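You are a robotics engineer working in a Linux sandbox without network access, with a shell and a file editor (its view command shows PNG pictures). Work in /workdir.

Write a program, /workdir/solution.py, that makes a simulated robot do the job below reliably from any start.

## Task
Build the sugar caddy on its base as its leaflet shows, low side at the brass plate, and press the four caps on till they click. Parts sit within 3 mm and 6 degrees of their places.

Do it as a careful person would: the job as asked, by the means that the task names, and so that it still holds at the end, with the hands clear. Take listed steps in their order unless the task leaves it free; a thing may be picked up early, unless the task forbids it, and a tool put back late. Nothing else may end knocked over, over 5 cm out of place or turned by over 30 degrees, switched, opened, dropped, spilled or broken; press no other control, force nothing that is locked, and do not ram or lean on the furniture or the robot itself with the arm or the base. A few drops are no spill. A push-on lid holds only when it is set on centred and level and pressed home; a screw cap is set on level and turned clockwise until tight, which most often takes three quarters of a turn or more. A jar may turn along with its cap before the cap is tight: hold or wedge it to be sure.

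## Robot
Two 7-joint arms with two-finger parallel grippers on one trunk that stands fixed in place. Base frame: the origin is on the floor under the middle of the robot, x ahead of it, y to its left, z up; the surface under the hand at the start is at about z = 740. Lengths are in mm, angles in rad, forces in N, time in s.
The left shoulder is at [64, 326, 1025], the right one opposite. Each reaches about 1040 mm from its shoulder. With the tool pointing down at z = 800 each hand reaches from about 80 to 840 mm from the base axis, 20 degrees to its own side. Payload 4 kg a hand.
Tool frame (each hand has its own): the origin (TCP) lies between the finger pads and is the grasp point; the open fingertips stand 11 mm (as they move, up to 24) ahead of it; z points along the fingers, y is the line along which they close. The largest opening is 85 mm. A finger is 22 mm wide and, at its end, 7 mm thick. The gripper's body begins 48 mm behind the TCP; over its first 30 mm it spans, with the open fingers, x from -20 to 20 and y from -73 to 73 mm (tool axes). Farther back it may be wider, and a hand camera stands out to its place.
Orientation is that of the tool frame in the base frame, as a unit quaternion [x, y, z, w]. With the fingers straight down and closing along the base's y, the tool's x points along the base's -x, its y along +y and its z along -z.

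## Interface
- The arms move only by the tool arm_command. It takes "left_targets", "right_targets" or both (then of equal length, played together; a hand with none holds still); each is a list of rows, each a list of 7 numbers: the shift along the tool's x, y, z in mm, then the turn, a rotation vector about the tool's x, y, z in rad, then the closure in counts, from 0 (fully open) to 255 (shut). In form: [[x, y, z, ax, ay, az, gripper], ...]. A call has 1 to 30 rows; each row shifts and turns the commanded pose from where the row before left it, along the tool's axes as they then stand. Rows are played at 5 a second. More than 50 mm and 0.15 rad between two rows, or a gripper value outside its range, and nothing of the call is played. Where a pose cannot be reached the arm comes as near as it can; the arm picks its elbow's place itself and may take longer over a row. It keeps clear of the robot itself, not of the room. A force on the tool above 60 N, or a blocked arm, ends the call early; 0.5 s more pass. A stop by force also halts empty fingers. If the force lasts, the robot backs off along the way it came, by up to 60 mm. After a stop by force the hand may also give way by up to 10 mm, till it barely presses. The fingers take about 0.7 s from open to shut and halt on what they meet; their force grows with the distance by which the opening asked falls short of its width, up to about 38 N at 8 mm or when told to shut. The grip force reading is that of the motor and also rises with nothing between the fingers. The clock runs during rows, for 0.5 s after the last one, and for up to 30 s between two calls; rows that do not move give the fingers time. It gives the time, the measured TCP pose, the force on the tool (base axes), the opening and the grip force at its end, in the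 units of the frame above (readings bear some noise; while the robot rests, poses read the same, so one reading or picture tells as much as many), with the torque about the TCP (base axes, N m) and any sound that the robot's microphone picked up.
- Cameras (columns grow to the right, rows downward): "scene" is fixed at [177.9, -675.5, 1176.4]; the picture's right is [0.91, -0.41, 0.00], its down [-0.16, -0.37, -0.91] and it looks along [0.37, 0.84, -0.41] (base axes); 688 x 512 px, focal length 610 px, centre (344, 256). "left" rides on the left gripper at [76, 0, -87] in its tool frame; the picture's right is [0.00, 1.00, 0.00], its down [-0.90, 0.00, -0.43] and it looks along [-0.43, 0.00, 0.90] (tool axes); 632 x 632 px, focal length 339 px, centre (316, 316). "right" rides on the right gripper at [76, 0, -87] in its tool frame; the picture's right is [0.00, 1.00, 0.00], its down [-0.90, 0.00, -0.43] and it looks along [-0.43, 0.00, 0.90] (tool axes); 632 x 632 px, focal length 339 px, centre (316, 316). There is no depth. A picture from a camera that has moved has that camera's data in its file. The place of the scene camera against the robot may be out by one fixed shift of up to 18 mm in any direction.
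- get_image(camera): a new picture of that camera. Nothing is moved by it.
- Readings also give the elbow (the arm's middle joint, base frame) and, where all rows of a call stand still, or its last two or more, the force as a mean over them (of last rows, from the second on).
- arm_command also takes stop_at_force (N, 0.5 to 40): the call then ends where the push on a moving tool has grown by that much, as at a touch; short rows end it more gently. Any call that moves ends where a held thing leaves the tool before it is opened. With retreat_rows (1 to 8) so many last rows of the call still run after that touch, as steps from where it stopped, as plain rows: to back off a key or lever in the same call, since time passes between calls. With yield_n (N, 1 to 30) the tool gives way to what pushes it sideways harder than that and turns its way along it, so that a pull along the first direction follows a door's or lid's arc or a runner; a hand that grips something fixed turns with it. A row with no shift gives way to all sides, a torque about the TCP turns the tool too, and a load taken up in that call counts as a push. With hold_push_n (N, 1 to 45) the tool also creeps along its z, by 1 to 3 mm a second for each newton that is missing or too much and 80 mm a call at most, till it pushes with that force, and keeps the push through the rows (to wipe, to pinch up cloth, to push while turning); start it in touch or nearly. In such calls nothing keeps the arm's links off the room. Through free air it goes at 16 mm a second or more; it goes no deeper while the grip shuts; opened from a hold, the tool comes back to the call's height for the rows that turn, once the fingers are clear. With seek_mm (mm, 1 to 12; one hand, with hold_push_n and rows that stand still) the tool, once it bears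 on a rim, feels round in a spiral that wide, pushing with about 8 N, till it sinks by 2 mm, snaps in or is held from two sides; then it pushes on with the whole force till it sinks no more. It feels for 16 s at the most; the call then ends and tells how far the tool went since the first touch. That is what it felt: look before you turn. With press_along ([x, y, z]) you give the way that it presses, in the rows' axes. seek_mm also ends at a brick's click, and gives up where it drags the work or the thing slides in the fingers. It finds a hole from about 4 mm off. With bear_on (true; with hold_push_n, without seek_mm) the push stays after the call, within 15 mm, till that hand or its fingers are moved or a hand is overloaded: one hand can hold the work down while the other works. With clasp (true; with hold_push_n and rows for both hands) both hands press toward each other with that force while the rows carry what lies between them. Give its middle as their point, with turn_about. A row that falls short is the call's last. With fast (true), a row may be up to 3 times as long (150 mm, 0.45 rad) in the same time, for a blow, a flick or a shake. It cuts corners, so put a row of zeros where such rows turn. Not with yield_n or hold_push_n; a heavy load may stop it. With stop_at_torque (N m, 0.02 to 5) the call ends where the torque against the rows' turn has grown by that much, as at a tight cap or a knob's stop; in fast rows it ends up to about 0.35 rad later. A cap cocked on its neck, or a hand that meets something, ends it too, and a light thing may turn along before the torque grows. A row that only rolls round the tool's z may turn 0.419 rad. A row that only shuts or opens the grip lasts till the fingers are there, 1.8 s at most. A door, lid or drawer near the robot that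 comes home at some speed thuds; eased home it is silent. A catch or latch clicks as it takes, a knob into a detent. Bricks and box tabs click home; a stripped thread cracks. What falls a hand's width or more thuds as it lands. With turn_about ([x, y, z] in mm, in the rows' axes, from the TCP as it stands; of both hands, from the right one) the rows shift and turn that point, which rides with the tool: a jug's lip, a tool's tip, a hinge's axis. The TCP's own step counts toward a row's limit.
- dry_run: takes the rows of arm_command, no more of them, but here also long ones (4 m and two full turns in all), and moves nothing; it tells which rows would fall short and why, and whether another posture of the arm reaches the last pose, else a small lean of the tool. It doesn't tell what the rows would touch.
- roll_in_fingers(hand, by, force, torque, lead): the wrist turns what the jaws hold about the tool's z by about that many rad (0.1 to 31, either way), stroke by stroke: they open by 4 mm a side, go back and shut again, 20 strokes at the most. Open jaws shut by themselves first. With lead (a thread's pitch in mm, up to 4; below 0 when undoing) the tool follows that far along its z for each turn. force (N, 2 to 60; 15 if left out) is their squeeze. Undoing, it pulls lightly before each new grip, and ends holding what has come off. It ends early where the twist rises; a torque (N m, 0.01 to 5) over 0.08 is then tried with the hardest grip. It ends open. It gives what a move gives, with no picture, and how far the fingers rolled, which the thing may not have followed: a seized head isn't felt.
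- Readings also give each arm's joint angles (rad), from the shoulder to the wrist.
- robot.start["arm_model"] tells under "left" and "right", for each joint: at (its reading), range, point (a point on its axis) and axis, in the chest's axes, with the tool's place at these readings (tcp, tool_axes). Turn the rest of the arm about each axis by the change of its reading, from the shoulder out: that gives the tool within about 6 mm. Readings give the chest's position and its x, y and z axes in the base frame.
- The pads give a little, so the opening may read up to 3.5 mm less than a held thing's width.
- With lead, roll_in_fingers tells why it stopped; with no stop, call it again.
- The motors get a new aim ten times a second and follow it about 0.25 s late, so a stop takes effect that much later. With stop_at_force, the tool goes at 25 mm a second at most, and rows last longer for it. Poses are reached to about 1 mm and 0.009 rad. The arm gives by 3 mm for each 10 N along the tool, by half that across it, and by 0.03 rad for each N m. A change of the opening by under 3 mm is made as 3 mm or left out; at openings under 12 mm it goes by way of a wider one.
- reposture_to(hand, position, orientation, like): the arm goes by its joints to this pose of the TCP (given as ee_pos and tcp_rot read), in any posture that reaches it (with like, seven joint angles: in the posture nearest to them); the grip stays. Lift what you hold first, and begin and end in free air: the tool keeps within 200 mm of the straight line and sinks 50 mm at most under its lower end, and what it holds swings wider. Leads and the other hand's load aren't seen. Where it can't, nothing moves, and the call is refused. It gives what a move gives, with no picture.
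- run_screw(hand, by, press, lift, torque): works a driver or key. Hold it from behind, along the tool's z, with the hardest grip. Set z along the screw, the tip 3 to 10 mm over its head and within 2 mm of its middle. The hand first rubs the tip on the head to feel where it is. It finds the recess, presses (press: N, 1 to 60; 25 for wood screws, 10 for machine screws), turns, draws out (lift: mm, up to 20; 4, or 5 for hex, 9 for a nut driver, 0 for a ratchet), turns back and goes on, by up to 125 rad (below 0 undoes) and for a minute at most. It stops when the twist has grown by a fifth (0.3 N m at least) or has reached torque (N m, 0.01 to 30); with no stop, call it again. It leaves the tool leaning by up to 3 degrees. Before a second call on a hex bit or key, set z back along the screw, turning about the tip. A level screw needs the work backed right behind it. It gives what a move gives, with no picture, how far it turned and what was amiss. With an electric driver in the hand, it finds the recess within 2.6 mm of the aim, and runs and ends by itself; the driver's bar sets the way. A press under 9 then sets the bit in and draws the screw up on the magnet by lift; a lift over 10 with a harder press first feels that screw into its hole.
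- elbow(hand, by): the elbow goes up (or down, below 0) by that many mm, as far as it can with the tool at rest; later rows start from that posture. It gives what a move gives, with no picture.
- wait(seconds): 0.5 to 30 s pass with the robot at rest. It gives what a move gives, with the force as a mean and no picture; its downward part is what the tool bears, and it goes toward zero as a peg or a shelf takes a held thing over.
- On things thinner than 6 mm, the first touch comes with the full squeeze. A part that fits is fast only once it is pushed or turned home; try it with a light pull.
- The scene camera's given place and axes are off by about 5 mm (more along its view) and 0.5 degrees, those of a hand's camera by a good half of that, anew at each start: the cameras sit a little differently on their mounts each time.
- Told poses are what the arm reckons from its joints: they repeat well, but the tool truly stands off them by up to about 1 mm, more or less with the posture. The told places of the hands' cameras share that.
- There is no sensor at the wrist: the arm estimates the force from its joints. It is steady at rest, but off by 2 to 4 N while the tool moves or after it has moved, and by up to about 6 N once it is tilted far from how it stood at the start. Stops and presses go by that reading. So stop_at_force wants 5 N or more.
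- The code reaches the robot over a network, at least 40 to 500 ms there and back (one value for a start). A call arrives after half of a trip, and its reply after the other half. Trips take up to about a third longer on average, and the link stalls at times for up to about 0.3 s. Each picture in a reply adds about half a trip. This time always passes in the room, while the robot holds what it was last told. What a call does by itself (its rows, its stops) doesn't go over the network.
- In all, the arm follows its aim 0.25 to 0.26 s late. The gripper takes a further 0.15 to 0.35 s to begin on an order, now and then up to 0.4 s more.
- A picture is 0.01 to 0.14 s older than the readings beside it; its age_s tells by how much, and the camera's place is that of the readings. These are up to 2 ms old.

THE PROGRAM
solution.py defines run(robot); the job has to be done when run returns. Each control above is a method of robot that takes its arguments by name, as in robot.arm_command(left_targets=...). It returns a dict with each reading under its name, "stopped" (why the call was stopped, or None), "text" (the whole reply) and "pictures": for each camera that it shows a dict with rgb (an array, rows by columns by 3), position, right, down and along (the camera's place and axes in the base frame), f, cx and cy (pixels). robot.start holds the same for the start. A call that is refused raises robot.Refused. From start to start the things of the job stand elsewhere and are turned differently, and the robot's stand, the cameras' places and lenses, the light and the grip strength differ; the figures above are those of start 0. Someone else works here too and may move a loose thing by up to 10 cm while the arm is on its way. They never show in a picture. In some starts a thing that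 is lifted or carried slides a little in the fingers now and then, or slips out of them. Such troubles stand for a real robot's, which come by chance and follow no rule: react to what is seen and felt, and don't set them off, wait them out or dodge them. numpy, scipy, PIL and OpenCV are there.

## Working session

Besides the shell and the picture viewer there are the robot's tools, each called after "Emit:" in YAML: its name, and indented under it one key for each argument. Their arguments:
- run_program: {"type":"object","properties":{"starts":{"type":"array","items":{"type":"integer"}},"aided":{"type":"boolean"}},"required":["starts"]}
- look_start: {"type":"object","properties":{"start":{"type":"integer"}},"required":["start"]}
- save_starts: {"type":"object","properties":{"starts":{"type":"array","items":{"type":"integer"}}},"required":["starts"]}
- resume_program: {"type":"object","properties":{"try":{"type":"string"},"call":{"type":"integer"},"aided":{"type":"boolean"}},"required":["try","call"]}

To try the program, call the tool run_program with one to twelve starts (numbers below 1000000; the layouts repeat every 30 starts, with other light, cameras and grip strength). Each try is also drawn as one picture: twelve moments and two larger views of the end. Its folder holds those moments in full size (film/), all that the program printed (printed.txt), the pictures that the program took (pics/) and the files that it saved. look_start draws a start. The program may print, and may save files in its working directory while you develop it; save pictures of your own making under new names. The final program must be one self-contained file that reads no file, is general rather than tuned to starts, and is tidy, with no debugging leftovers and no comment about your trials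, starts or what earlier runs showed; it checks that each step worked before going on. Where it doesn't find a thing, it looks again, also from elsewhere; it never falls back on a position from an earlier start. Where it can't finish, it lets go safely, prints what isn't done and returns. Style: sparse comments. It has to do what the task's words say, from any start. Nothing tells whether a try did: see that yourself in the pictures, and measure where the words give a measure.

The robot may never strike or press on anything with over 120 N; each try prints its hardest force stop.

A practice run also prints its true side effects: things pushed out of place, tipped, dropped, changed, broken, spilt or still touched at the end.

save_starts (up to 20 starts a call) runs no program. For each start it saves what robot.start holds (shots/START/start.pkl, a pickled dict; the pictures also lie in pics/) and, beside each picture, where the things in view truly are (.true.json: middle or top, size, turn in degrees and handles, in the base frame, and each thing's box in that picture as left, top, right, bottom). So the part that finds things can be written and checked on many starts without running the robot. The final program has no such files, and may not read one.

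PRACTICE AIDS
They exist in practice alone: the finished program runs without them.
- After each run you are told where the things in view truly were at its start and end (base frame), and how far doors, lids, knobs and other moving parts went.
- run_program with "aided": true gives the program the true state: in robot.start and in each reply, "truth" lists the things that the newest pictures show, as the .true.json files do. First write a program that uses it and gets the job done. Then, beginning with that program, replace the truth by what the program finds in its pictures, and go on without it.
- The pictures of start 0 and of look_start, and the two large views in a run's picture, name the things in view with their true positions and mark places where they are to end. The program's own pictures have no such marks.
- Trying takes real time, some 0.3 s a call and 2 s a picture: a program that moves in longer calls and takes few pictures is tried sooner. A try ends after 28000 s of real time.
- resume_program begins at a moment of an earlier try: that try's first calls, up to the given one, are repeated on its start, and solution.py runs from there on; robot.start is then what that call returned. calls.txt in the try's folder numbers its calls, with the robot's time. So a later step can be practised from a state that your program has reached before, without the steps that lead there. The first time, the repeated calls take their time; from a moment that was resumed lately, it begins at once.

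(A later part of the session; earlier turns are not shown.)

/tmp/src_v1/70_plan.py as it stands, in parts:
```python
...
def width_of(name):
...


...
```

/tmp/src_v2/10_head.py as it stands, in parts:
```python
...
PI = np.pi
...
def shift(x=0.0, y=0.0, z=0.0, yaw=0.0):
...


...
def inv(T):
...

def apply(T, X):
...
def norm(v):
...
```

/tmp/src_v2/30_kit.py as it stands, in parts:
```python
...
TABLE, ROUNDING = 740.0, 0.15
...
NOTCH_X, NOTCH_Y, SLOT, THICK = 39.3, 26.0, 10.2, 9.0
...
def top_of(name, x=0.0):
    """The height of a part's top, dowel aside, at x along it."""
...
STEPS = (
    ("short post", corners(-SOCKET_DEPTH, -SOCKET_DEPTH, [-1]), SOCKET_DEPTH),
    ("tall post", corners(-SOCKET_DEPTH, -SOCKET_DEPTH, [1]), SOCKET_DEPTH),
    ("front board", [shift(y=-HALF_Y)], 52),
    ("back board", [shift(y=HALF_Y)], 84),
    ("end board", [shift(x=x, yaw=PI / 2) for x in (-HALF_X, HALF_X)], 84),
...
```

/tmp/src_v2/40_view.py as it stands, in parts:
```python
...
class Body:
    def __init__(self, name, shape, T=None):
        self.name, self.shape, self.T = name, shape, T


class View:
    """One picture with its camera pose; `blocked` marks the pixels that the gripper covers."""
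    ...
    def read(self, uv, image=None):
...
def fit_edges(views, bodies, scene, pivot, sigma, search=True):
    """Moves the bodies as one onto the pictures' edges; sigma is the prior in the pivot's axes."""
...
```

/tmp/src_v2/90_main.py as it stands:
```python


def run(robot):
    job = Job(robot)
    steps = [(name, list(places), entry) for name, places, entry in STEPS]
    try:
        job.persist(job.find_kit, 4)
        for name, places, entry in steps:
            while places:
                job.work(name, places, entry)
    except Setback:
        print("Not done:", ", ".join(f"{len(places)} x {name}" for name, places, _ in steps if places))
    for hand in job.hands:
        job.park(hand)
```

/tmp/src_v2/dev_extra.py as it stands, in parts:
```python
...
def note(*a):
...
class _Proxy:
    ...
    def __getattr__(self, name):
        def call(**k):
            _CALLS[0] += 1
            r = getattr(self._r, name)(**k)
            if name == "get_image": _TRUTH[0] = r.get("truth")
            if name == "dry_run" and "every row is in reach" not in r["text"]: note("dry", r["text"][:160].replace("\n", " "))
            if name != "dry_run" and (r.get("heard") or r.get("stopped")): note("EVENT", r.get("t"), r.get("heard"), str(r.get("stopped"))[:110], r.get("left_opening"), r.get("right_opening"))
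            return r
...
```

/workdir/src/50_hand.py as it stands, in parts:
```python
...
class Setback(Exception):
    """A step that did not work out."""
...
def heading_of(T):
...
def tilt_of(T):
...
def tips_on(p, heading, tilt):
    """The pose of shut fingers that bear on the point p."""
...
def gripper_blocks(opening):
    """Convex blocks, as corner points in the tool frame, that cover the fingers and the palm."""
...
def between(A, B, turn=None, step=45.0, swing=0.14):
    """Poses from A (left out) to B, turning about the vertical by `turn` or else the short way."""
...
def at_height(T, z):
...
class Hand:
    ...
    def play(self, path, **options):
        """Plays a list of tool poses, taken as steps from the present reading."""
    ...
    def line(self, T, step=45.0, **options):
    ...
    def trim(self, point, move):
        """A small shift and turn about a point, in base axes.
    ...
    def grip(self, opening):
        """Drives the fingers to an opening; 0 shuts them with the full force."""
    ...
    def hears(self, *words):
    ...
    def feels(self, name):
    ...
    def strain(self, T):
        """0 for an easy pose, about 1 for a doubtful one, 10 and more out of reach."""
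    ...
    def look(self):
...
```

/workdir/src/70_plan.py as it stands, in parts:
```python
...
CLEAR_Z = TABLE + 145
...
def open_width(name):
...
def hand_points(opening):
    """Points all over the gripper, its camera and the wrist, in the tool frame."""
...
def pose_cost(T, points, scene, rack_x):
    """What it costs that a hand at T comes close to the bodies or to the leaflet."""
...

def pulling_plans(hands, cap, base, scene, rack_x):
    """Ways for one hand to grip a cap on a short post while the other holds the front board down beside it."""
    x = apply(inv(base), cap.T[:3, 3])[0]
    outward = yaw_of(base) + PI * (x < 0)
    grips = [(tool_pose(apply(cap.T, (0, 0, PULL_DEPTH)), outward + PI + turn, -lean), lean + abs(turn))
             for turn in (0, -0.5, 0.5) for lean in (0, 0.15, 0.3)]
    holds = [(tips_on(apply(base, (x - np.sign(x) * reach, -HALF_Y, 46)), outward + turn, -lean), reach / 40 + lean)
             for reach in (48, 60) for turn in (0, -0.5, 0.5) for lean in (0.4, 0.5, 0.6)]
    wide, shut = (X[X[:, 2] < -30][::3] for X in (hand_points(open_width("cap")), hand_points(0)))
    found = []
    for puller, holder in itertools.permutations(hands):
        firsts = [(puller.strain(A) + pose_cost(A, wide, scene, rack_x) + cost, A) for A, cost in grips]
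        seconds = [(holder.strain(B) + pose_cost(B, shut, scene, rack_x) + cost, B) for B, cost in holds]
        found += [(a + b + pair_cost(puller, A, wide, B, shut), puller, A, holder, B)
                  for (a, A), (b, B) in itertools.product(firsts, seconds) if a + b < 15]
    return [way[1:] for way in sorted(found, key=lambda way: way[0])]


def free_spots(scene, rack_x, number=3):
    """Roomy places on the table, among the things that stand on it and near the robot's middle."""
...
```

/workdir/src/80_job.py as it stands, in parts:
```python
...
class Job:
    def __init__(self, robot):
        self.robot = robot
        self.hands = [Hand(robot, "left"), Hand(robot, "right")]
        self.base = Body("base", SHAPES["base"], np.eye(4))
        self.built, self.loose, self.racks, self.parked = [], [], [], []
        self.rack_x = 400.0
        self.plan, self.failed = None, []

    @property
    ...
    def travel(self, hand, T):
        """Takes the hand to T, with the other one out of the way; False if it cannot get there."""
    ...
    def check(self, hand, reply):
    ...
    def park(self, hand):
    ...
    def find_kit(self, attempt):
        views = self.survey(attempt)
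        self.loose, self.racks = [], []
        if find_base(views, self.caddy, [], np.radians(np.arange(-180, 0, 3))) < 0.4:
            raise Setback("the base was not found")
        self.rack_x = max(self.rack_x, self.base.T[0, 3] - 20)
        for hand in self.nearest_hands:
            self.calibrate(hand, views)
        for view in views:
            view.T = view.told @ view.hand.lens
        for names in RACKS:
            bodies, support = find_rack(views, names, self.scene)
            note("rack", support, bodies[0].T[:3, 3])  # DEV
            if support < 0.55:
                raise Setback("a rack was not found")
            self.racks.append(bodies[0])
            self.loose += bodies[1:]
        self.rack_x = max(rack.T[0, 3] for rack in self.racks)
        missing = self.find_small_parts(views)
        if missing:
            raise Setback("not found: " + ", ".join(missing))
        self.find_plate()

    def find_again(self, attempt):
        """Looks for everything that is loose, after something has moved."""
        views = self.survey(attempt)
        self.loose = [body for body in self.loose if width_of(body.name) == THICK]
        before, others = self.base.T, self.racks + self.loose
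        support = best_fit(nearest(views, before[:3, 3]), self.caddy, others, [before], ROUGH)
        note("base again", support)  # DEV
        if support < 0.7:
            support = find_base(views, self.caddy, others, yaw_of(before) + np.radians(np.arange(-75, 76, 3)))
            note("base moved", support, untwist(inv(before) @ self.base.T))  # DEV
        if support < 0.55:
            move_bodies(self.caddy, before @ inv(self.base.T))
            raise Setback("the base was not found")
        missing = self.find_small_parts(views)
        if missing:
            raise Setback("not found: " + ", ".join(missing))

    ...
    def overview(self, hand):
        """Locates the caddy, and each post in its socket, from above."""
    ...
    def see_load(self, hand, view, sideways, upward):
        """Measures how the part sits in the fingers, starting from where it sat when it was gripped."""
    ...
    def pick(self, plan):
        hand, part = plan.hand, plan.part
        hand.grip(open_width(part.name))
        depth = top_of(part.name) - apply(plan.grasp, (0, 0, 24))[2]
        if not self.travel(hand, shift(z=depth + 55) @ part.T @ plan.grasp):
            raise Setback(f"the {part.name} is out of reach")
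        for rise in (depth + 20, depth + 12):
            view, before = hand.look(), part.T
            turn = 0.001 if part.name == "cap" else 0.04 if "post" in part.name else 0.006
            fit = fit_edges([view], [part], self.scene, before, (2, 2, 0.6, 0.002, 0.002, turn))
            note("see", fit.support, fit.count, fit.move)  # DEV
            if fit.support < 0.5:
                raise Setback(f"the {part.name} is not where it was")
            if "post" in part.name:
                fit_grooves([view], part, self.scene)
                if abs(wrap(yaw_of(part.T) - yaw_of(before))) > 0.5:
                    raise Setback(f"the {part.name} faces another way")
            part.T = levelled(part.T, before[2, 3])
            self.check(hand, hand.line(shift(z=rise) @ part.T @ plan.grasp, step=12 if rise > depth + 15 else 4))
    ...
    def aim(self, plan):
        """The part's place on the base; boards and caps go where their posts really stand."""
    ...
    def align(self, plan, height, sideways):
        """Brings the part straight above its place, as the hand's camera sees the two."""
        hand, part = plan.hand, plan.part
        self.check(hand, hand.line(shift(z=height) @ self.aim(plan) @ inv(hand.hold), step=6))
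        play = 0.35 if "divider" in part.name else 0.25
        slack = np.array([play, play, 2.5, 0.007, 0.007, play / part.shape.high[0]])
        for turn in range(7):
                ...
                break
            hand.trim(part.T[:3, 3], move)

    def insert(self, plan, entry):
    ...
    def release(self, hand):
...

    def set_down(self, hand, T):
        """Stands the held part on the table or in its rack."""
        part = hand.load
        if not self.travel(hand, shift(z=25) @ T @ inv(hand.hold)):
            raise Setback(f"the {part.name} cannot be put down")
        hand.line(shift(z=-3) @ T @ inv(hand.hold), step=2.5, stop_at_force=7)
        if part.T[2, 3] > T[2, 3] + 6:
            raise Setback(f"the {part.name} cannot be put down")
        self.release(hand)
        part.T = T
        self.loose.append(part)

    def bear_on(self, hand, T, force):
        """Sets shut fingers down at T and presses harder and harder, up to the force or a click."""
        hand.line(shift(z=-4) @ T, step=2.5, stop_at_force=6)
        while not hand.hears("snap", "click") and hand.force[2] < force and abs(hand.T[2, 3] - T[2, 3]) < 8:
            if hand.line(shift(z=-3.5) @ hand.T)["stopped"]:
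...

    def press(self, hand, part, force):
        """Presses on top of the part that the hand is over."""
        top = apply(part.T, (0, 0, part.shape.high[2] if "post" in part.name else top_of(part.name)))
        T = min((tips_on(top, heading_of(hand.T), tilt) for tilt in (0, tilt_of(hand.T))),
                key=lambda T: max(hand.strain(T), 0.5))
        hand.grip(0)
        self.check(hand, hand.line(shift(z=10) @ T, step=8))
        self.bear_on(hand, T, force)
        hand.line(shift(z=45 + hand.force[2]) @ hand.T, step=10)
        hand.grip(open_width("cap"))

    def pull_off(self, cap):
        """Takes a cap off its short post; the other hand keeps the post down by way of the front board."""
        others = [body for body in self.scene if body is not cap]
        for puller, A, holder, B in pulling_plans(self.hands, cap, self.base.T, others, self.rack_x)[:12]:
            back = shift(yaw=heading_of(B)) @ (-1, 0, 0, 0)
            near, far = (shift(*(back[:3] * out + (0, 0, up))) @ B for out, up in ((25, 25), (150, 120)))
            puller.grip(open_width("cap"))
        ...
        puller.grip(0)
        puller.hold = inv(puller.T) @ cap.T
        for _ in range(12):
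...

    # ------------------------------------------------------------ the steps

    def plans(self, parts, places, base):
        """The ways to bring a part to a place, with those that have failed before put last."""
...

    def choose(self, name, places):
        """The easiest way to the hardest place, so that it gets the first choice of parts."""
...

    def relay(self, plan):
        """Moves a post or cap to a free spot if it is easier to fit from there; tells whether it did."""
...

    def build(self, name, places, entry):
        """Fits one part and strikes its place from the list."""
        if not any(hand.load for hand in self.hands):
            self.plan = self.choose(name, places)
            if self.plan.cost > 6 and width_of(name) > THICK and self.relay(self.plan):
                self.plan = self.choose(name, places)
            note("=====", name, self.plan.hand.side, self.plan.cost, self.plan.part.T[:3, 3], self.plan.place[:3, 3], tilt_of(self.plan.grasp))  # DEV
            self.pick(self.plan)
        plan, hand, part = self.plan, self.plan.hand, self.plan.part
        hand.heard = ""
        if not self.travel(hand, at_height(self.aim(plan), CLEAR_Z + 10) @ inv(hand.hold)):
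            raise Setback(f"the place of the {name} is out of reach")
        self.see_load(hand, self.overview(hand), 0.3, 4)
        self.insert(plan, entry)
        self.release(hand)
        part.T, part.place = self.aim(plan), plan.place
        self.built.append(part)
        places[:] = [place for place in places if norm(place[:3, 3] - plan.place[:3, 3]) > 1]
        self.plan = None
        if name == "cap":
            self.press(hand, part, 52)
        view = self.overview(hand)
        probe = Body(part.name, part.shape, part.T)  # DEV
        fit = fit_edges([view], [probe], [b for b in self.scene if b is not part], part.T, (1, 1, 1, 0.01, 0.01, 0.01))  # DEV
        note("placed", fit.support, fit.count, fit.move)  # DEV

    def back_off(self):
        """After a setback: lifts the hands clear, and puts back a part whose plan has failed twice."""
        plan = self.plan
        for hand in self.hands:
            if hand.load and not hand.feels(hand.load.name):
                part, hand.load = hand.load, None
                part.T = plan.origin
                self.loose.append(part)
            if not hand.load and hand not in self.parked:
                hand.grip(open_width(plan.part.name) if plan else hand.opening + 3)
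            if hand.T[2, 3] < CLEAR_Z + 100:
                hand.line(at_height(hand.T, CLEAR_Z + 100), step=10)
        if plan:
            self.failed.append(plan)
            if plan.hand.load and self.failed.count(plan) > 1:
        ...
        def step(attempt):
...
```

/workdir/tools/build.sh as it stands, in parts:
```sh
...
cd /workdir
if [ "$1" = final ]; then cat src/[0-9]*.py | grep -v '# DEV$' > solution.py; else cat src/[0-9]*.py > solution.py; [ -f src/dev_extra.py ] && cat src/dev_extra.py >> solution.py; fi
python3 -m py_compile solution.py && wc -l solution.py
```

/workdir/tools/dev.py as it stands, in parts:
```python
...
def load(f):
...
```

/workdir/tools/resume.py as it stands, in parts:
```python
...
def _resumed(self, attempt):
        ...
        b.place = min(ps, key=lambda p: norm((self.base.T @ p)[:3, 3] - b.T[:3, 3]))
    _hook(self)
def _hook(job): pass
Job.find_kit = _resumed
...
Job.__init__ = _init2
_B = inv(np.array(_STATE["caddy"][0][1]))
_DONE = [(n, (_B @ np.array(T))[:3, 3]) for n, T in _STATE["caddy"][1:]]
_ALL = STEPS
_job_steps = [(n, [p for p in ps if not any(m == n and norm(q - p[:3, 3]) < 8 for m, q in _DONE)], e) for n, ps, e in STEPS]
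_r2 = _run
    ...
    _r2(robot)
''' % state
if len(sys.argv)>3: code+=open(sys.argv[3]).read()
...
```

View /workdir/view/a.png

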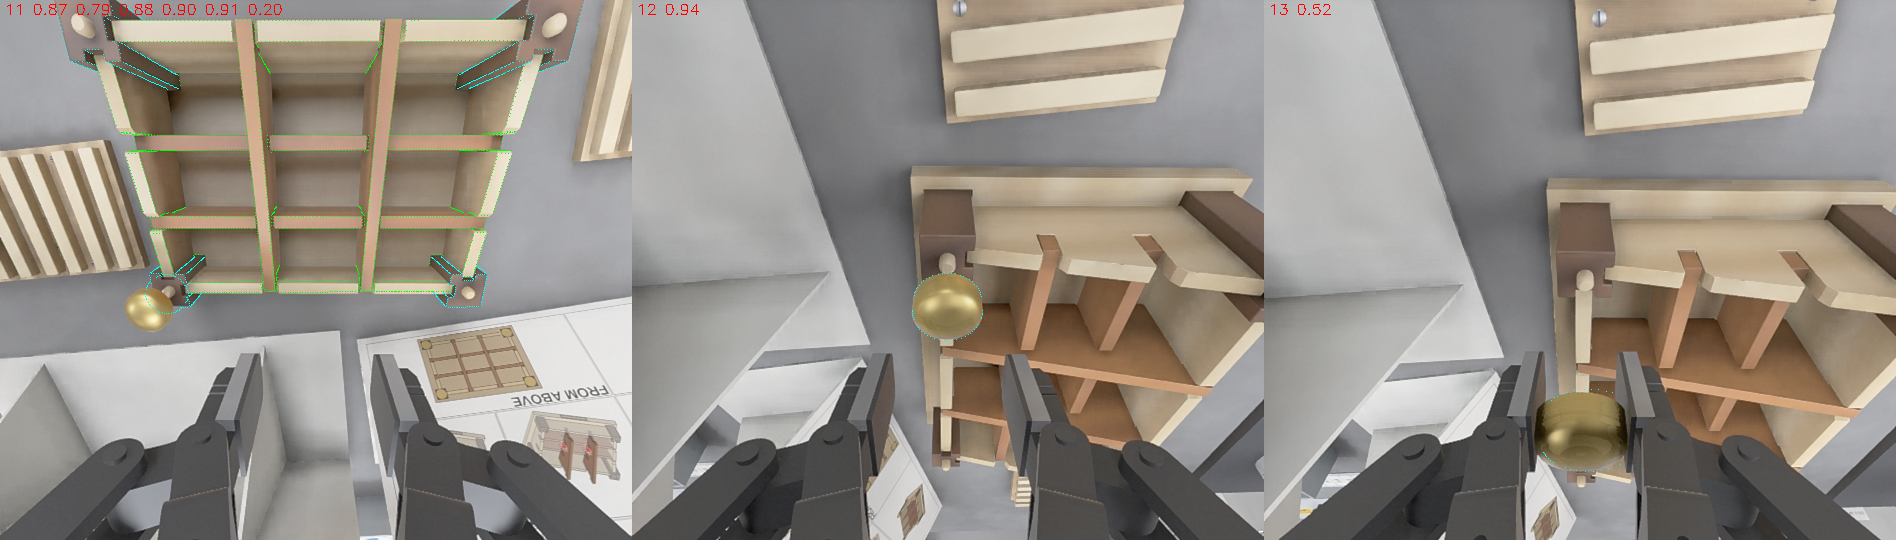

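```bash
cd /workdir; cat > /tmp/t18.py <<'EOF'
import glob,re,numpy as np
rows=[]
for f in glob.glob('/workdir/runs/01[5-9]*/log.txt')+glob.glob('/workdir/runs/02*/log.txt'):
    seq=[]
    for l in open(f):
        if ' align ' in l: seq.append([float(v) for v in re.findall(r'-?\d+\.\d+',l.split('align')[1])])
        if ' down ' in l:
            s=np.array(seq); seq=[]
            for k in range(len(s)-1):
                for a in (0,1):
                    if abs(s[k,a])>0.35*(1+.2*k): rows.append((k,abs(s[k,a]),s[k+1,a]*np.sign(s[k,a]),np.sign(s[k,a]*s[k-1,a]) if k else 0))
r=np.array(rows)
for name,m in(('first',r[:,0]==0),('same',r[:,3]>0),('rev',r[:,3]<0)):
    for lo,hi in((0,.7),(.7,1.2),(1.2,9)):
        q=r[m&(r[:,1]>lo)&(r[:,1]<=hi)]; print(name,lo,hi,len(q),q[:,2].mean().round(2) if len(q) else '',q[:,2].std().round(2) if len(q) else '')
EOF
python3 /tmp/t18.py
```

```text
first 0 0.7 28 -0.08 0.48
first 0.7 1.2 12 -0.23 0.29
first 1.2 9 1 0.05 0.0
same 0 0.7 13 -0.14 0.34
same 0.7 1.2 5 -0.28 0.35
same 1.2 9 1 0.12 0.0
rev 0 0.7 13 -0.1 0.38
rev 0.7 1.2 9 -0.33 0.38
rev 1.2 9 2 -0.71 0.01
```

```bash
cd /workdir; python3 - <<'EOF'
def sub(f,a,b,n=1):
    s=open(f).read(); assert s.count(a)>=1,(f,a); open(f,'w').write(s.replace(a,b,n))
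J='src/80_job.py'; V='src/40_view.py'
sub(V,'''        self.name, self.shape, self.T = name, shape, T
''','''        self.name, self.shape, self.T = name, shape, T
        self.place = None
        self.checked = self.clicked = self.for_tall_post = False
''')
sub(J,'play = 0.35 if "divider" in part.name else 0.25','play = 0.5 if part.name == "cap" else 0.35 if "divider" in part.name else 0.25')
sub(J,'hand.trim(part.T[:3, 3], move)','hand.trim(part.T[:3, 3], move * (0.8, 0.8, 1, 1, 1, 0.9))')
s=open(J).read()
a=s.index('    def set_down(')
b=s.index('    def bear_on(')
s=s[:a]+'''    def set_down(self, hand, T):
        """Stands the held part on the table or in its rack."""
        part = hand.load
        goal = T @ inv(hand.hold)
        lowest = apply(goal, np.vstack(gripper_blocks(hand.opening)))[:, 2].min()
        goal = shift(z=max(-4, TABLE + 1.5 - lowest)) @ goal
        if not self.travel(hand, shift(z=30) @ goal):
            raise Setback(f"the {part.name} cannot be put down")
        hand.line(goal, step=2.5, stop_at_force=7)
        if hand.T[2, 3] > goal[2, 3] + 12:
            raise Setback(f"the {part.name} cannot be put down")
        self.release(hand)
        part.T = T
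        self.loose.append(part)

'''+s[b:]
a=s.index('    def press(')
b=s.index('    def pull_off(')
s=s[:a]+'''    def press(self, hand, part, force):
        """Presses on top of a fitted part; returns how much too high the fingers found it."""
        top = apply(part.T, (0, 0, part.shape.high[2] if "post" in part.name else top_of(part.name)))
        T = min((tips_on(top, heading_of(hand.T), tilt) for tilt in (0, tilt_of(hand.T))),
                key=lambda T: max(hand.strain(T), 0.5))
        hand.grip(0)
        above = shift(z=12) @ T
        if norm((hand.T - T)[:2, 3]) > 30 and not self.travel(hand, shift(z=50) @ T):
            raise Setback(f"the top of the {part.name} is out of reach")
        self.check(hand, hand.line(above, step=8))
        self.bear_on(hand, T, force)
        high = hand.T[2, 3] - T[2, 3]
        hand.line(shift(z=50 + 0.7 * hand.force[2]) @ hand.T, step=10)
        hand.grip(open_width("cap"))
        return high

'''+s[b:]
a=s.index('        puller.hold = inv(puller.T) @ cap.T')
b=s.index('    # ------------------------------------------------------------ the steps')
s=s[:a]+'''        puller.hold = puller.first_hold = inv(puller.T) @ cap.T
        for _ in range(12):
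            reply = puller.line(shift(z=4) @ puller.T)
            note("pulling", puller.T[:3, 3], puller.force, puller.opening, reply[holder.side + "_force"])  # DEV
            if reply["stopped"] or puller.hears("pop") or puller.T[2, 3] > A[2, 3] + 14:
                break
        if puller.hears("pop"):
            self.built.remove(cap)
            puller.load, cap.clicked = cap, False
        else:
            puller.grip(open_width("cap"))
        holder.line(shift(z=0.7 * holder.force[2] + 5) @ holder.T, step=10)
        holder.play(between(holder.T, near, step=12) + between(near, far, step=25))
        self.check(puller, puller.line(shift(z=45) @ puller.T, step=10))
        if not puller.load:
            raise Setback("the cap did not come off")

'''+s[b:]
a=s.index('    def choose(')
b=s.index('    def relay(')
s=s[:a]+'''    def open_steps(self):
        """The leaflet's steps that still have free places."""
        taken = [(body.name, body.place[:3, 3]) for body in self.built]
        steps = [(name, [T for T in places if not any(name == kind and norm(T[:3, 3] - p) < 1 for kind, p in taken)],
                  entry) for name, places, entry in STEPS]
        return [step for step in steps if step[1]]

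    def choose(self, name, places):
        """The easiest way to the hardest place, so that it gets the first choice of parts."""
        parts = [body for body in self.loose if body.name == name]
        if name == "cap":
            parts, places = caps_next(parts, places)
        if not parts:
            raise Setback(f"no {name} is at hand")
        ways = self.plans(parts, places, self.base.T)
        return max((next(plan for plan in ways if norm(plan.place[:3, 3] - place[:3, 3]) < 1) for place in places),
                   key=lambda plan: plan.cost)

'''+s[b:]
a=s.index('    def build(')
s=s[:a]+'''    def build(self, name, places, entry):
        """Fits one part; returns the hand that did it."""
        if not any(hand.load for hand in self.hands):
            self.plan = self.choose(name, places)
            if self.plan.cost > 6 and width_of(name) > THICK and self.relay(self.plan):
                self.plan = self.choose(name, places)
            note("=====", name, self.plan.hand.side, self.plan.cost, self.plan.part.T[:3, 3], self.plan.place[:3, 3], tilt_of(self.plan.grasp))  # DEV
            self.pick(self.plan)
        plan, hand, part = self.plan, self.plan.hand, self.plan.part
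        hand.heard = ""
        if not self.travel(hand, at_height(self.aim(plan), CLEAR_Z + 10) @ inv(hand.hold)):
            raise Setback(f"the place of the {name} is out of reach")
        self.see_load(hand, self.overview(hand), 0.3, 4)
        self.insert(plan, entry)
        part.T, part.place, part.checked = self.aim(plan), plan.place, False
        self.built.append(part)
        self.plan, self.worker = None, hand
        self.release(hand)

    def misfit(self, view, part, rise=0.0):
        """How the part, raised by so much, agrees with the picture."""
        probe = Body(part.name, part.shape, shift(z=rise) @ part.T)
        fit = fit_edges([view], [probe], [body for body in self.scene if body is not part], probe.T,
                        (0.8, 0.8, 2, 0.01, 0.01, 0.01))
        note("placed", part.name, rise, fit.support, fit.count, fit.move)  # DEV
        return fit

    def finish_cap(self, hand, cap):
        """Clicks the cap home. One that will not stay down on a short post is taken off, for a tall post."""
        if not cap.clicked:
            high = self.press(hand, cap, 52)
            cap.clicked = hand.hears("snap", "click")
            if high < -6:
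                self.built.remove(cap)
                raise Setback("a cap is missing from its post")
            view = hand.look()
        else:
            view = self.overview(hand)
        rise = top_of("tall post") - top_of("short post")
        if cap.place[1, 3] < 0 and self.misfit(view, cap, rise).support > max(0.6, self.misfit(view, cap).support):
            cap.clicked = cap.for_tall_post = True
            seat, cap.T = cap.T, shift(z=rise) @ cap.T
            try:
                self.pull_off(cap)
            finally:
                cap.T = seat
        elif cap.clicked or self.setbacks > 1:
            cap.checked = True
        else:
            raise Setback("a cap did not click")

    def inspect(self, hand, parts):
        """Checks that the parts sit in their places, by eye and, in doubt, by pressing on them."""
        view = self.overview(hand)
        for part in parts:
            fit = self.misfit(view, part)
            if fit.count > 40 and (fit.support < 0.6 or fit.move[2] > 2):
                high = self.press(hand, part, 14)
                note("felt", high)  # DEV
                if abs(high) > 3.5:
                    self.built.remove(part)
                    raise Setback(f"the {part.name} does not sit in its place")
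            part.checked = True

    def put_aside(self, hand):
        """Stands the held post or cap on a free spot of the table."""
        part = hand.load
        spots = [shift(*p, TABLE, k * PI / 4) for p in free_spots(self.caddy + self.racks + self.loose, self.rack_x)
                 for k in range(8)]
        points, others = hand_points(open_width(part.name)), self.caddy + self.racks + self.loose
        T = min(spots, key=lambda T: hand.strain(T @ inv(hand.hold)) + pose_cost(T @ inv(hand.hold), points, others, self.rack_x))
        self.set_down(hand, T)

    def advance(self):
        """Does the next thing that is to be done; False if there is none."""
        unchecked = [part for part in self.built if not part.checked]
        caps = [part for part in unchecked if part.name == "cap"]
        holding = [hand for hand in self.hands if hand.load]
        if holding and not self.plan:
            self.put_aside(holding[0])
        elif caps:
            self.finish_cap(self.worker, caps[0])
        elif unchecked:
            self.inspect(self.worker, unchecked)
        elif self.open_steps():
            self.build(*self.open_steps()[0])
        elif not self.looked_over:
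            self.inspect(self.worker, [part for part in self.built if part.name != "cap"])
            self.looked_over = True
        else:
            return False
        return True

    def back_off(self):
        """After a setback: lifts the hands clear, and puts back a part whose plan has failed twice."""
        plan = self.plan
        for hand in self.hands:
            if hand.load and not hand.feels(hand.load.name):
                part, hand.load = hand.load, None
                if plan:
                    part.T = plan.origin
                    self.loose.append(part)
            if not hand.load and hand not in self.parked:
                hand.grip(open_width(plan.part.name) if plan else hand.opening + 3)
            if hand.T[2, 3] < CLEAR_Z + 100:
                hand.line(at_height(hand.T, CLEAR_Z + 100), step=10)
        if plan:
            self.failed.append(plan)
            if plan.hand.load and self.failed.count(plan) > 1:
                self.set_down(plan.hand, plan.origin)
            if not plan.hand.load:
                self.plan = None

    def work(self):
        """Goes on till all is done, with a fresh look at the table after each setback."""
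        shaken, best = False, -1
        while self.setbacks < 6:
            try:
                if shaken:
                    self.back_off()
                if not self.found:
                    self.find_kit(self.setbacks)
                elif shaken:
                    self.find_again(self.setbacks)
                shaken, self.found = False, True
                if not self.advance():
                    return True
                done = sum(part.checked for part in self.built)
                if done > best:
                    self.setbacks, best = 0, done
            except (Setback, self.robot.Refused) as setback:
                print("Setback:", setback)
                note("SETBACK", setback)  # DEV
                shaken, self.setbacks = True, self.setbacks + 1
        return False
'''
open(J,'w').write(s)
sub(J,'''        self.plan, self.failed = None, []
''','''        self.plan, self.failed, self.setbacks = None, [], 0
        self.worker = self.hands[0]
        self.found = self.looked_over = False
''')
sub('src/70_plan.py','''def pulling_plans(''','''def caps_next(caps, places):
    """The caps and the places to choose from: short posts first, and for them the nearest caps."""
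    short = [T for T in places if T[1, 3] < 0]
    tall = [T for T in places if T[1, 3] > 0]
    returned = [cap for cap in caps if cap.for_tall_post]
    if returned and tall:
        return returned, tall
    if short:
        return sorted(caps, key=lambda cap: cap.T[0, 3])[:len(short)], short
    return caps, tall


def pulling_plans(''')
open('src/90_main.py','w').write('''

def run(robot):
    job = Job(robot)
    if not job.work():
        print("Not done:", ", ".join(f"{len(places)} x {name}" for name, places, _ in job.open_steps()))
    for hand in job.hands:
        job.park(hand)
''')
# resume tool
s=open('tools/resume.py').read()
a=s.index('_B = inv(np.array'); b=s.index("''' % state")
s=s[:a]+'_ALL = STEPS\n'+s[b:]
s=s.replace("    _hook(self)\n","        b.checked = b.clicked = True\n    _hook(self)\n")
open('tools/resume.py','w').write(s)
EOF
python3 tools/resume.py 015_start5 151; sed -n '/def release/,/def set_down/p' src/80_job.py
```

```text
1614 solution.py
    def release(self, hand):
        part, hand.load = hand.load, None
        hand.grip(open_width(part.name))
        hand.line(shift(z=45) @ hand.T, step=10)

    def set_down(self, hand, T):
```

```bash
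cd /workdir; python3 - <<'EOF'
def sub(f,a,b,n=1):
    s=open(f).read(); assert s.count(a)>=1,(f,a); open(f,'w').write(s.replace(a,b,n))
J='src/80_job.py'
sub(J,'''        self.loose = [body for body in self.loose if width_of(body.name) == THICK]
        before, others''','''        returned = [body for body in self.loose if body.for_tall_post]
        self.loose = [body for body in self.loose if width_of(body.name) == THICK]
        before, others''')
sub(J,'''        missing = self.find_small_parts(views)
        if missing:
            raise Setback("not found: " + ", ".join(missing))

    def find_small_parts''','''        missing = self.find_small_parts(views)
        for cap, old in itertools.product(self.loose, returned):
            cap.for_tall_post |= cap.name == "cap" and norm(cap.T[:3, 3] - old.T[:3, 3]) < 40
        if missing:
            raise Setback("not found: " + ", ".join(missing))

    def find_small_parts''')
EOF
python3 tools/resume.py 015_start5 151
```

```text
1617 solution.py
```

Emit:
resume_program:
  try: "015_start5"
  call: 586
  aided: true

```text
start 5: the program ran to its end; ended at 1298 s after 245 calls; force stops 0; side effects: none; picture: runs/024_start5/film.png
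truly, at the start (base frame, mm): caddy base middle [453.0, 27.0, 750.0], turned 84.0 degrees; short post middle [254.0, 305.0, 776.0], turned 4.0 degrees; short post middle [268.0, -86.0, 776.0], turned 79.0 degrees; tall post middle [301.0, 453.0, 792.0], turned -101.0 degrees; tall post middle [239.0, 68.0, 792.0], turned -121.0 degrees; low front board middle [405.0, 412.0, 775.0], turned 0.0 degrees; tall back board middle [405.0, 316.0, 791.0], turned 0.0 degrees; long divider middle [405.0, 364.0, 777.0], turned 0.0 degrees; long divider middle [405.0, 268.0, 777.0], turned 0.0 degrees; sloped end board middle [460.0, -168.0, 790.0], turned 0.0 degrees; sloped end board middle [460.0, -264.0, 790.0], turned 0.0 degrees; sloped divider middle [460.0, -216.0, 791.0], turned 0.0 degrees; sloped divider middle [460.0, -312.0, 791.0], turned 0.0 degrees; brass post cap middle [234.0, -169.0, 747.0], turned -118.0 degrees; brass post cap middle [241.0, -252.0, 747.0], turned 168.0 degrees; brass post cap middle [320.0, -161.0, 747.0], turned -132.0 degrees
truly, at the end (base frame, mm): caddy base middle [453.0, 27.0, 750.0], turned 84.0 degrees; short post middle [542.0, 137.0, 784.0], turned 174.0 degrees; short post middle [519.0, -99.0, 784.0], turned 84.0 degrees; tall post middle [364.0, -83.0, 800.0], turned -5.0 degrees; tall post middle [387.0, 152.0, 800.0], turned -96.0 degrees; low front board middle [531.0, 19.0, 783.0], turned 84.0 degrees; tall back board middle [375.0, 34.0, 799.0], turned -96.0 degrees; long divider middle [479.0, 24.0, 785.0], turned 84.0 degrees; long divider middle [427.0, 29.0, 785.0], turned -96.0 degrees; sloped end board middle [465.0, 144.0, 798.0], turned 174.0 degrees; sloped end board middle [441.0, -91.0, 798.0], turned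 175.0 degrees; sloped divider middle [449.0, -12.0, 799.0], turned 174.0 degrees; sloped divider middle [457.0, 66.0, 799.0], turned 174.0 degrees; brass post cap middle [519.0, -99.0, 819.0], turned 64.0 degrees; brass post cap middle [542.0, 137.0, 819.0], turned -21.0 degrees; brass post cap middle [387.0, 152.0, 851.0], turned 43.0 degrees
Setback: the cap is not where it was
```

```bash
cd /workdir; d=$(ls -d runs/* | tail -1); echo $d; grep -v "caddy\|align\| load \|true-b\| see \|as much as was asked" $d/log.txt | cut -c1-150 | tail -70
```

```text
runs/024_start5
p-1 c0 ===== cap left 0.24 [234.30 -170.23 740.00] [-118.00 -78.00 52.00] -0.00
p1 c11 gripped cap 30.00 [0.50 1.10 1.30] [-0.28 0.47 0.25 | 2.0 -4.0 6.0]
p5 c24 down 0.21 [1.20 -0.60 3.90] None
p5 c34 EVENT 965.70 snap None 0.00 18.00
p5 c34 pressed snap [-4.50 3.30 24.80] [1.08 -1.21 -0.30]
p6 c37 placed cap 32.00 0.36 60 [0.45 0.06 1.34 | 0.2 0.6 0.0]
p6 c37 placed cap 0.00 0.95 60 [-0.91 0.44 0.56 | -0.7 -0.7 0.0]
p6 c37 ===== cap left 0.46 [240.43 -307.00 740.00] [118.00 -78.00 52.00] -0.00
p8 c46 gripped cap 28.80 [0.50 0.40 0.90] [-0.13 -0.63 -0.46 | 1.3 -6.2 -0.0]
p12 c59 down -0.11 [0.50 1.00 1.30] None
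p12 c67 EVENT 1012.40 snap None 0.00 18.00
p12 c67 pressed snap [-1.40 0.90 18.70] [1.44 -1.27 0.70]
p13 c70 placed cap 32.00 0.94 60 [-0.39 -0.45 0.05 | 0.4 -0.1 0.1]
p13 c70 placed cap 0.00 0.44 60 [0.48 -0.37 0.25 | 0.4 0.3 0.0]
p13 c76 pull left -1.67 1.48 -0.60 [535.44 82.74 831.80]
p14 c90 pressed  [-10.90 -13.40 47.70] [2.66 -0.44 -0.00]
p14 c92 pulling [542.80 137.02 842.66] [7.00 -0.60 -5.40] 28.40 [-14.20 -15.00 48.30]
p14 c93 pulling [542.30 137.02 842.96] [6.20 0.20 -11.00] 28.40 [-14.60 -15.00 48.70]
p14 c94 pulling [541.50 137.02 843.16] [6.70 0.10 -16.80] 28.40 [-15.00 -15.10 48.60]
p14 c95 EVENT 1059.10 pop None 28.40 0.00
p14 c95 pulling [541.90 137.02 856.46] [1.60 -0.90 -0.20] 28.40 [-8.60 -13.60 46.90]
p14 c106 ===== cap left 0.01 [284.00 12.00 740.00] [-118.00 78.00 84.00] -0.00
p15 c111 SETBACK the cap is not where it was
p21 c135 base again 0.93
p21 c135 found cap 0.98 [240.90 -252.43 739.88] 0.00
p21 c135 found cap 0.94 [319.95 -162.30 739.85] 0.00
p21 c135 found cap 0.93 [291.51 15.52 740.25] -0.00
p21 c135 ===== cap left 0.01 [291.51 15.52 740.00] [-118.00 78.00 84.00] -0.00
p23 c146 gripped cap 30.00 [-0.30 -0.80 0.90] [-0.56 -0.08 -0.47 | -2.0 -8.0 6.0]
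p28 c169 EVENT 1190.00 snap None 0.00 85.20
p28 c169 pressed snap [-0.10 2.10 16.90] [0.74 -0.96 0.45]
p29 c172 ===== cap left 0.00 [240.90 -252.43 740.00] [118.00 -78.00 52.00] -0.00
p31 c181 gripped cap 29.20 [0.90 0.30 1.20] [0.30 0.39 0.48 | -0.0 6.0 -2.0]
p35 c194 down 0.45 [2.00 -0.70 3.10] None
p35 c203 EVENT 1235.90 snap None 0.00 85.20
p35 c203 pressed snap [-2.80 1.50 24.60] [1.59 -0.39 -0.21]
p36 c206 placed cap 32.00 0.36 60 [-0.98 -0.75 -2.43 | 0.2 -1.0 0.0]
p36 c206 placed cap 0.00 0.92 60 [-0.59 -0.03 0.26 | -0.2 -0.5 0.0]
p36 c206 ===== cap left 0.00 [319.95 -162.30 740.00] [118.00 78.00 84.00] -0.00
p38 c215 gripped cap 29.20 [1.80 0.60 1.80] [-0.24 -0.54 -0.14 | 4.0 -2.0 -4.0]
p42 c237 EVENT 1286.00 snap None 0.00 85.20
p42 c237 pressed snap [-3.10 1.20 30.70] [1.11 -0.61 0.38]
p44 c243 placed short post 0.00 0.83 153 [0.16 0.09 0.23 | -1.3 -0.9 -4.1]
p44 c243 placed short post 0.00 0.87 119 [-0.01 -0.34 -0.81 | 0.7 -1.8 -1.7]
p44 c243 placed tall post 0.00 0.90 234 [-0.27 -0.18 -1.30 | 3.2 -2.6 2.5]
p44 c243 placed tall post 0.00 0.93 153 [-0.09 -0.43 -0.28 | 4.4 -4.2 3.3]
p44 c243 placed front board 0.00 0.99 209 [0.34 -0.63 -0.15 | 3.9 1.0 -2.6]
p44 c243 placed back board 0.00 0.98 213 [0.18 -0.23 0.06 | 0.6 0.4 -2.9]
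p44 c243 placed end board 0.00 0.91 225 [-0.94 0.08 0.74 | -7.9 -4.5 5.5]
p44 c243 placed end board 0.00 0.93 190 [-0.33 0.01 0.17 | -0.5 1.5 -1.9]
p44 c243 placed long divider 0.00 0.95 274 [-0.35 0.08 -0.82 | -3.9 -1.1 -1.5]
p44 c243 placed long divider 0.00 0.99 289 [0.24 -0.31 -0.31 | 1.9 -2.1 -1.4]
p44 c243 placed sloped divider 0.00 0.95 228 [0.20 -0.47 -0.76 | -6.8 1.0 0.1]
p44 c243 placed sloped divider 0.00 0.92 236 [-0.08 0.11 -0.23 | 0.4 -0.0 2.3]
p44 c245 cpu 8.20
```

```bash
cd /workdir; python3 - <<'EOF'
def sub(f,a,b,n=1):
    s=open(f).read(); assert s.count(a)>=1,(f,a); open(f,'w').write(s.replace(a,b,n))
J='src/80_job.py'
sub(J,'''            fit = fit_edges([view], [part], self.scene, before, (2, 2, 0.6, 0.002, 0.002, turn))
''','''            loose = 5 if part.name == "cap" else 2
            fit = fit_edges([view], [part], self.scene, before, (loose, loose, 0.6, 0.002, 0.002, turn))
''')
sub('src/dev_extra.py','''r.get("left_opening"), r.get("right_opening"))''','''r.get("left_opening"), r.get("right_opening"), r.get("left_ee_pos"), r.get("right_ee_pos"))''')
EOF
tools/build.sh; ls runs | tail -3; df -h /workdir | tail -1; du -sh runs
```

```text
1618 solution.py
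022_start5
023_start5
024_start5
/dev/vda        252G  2.6G   79G   4% /
994M	runs
```

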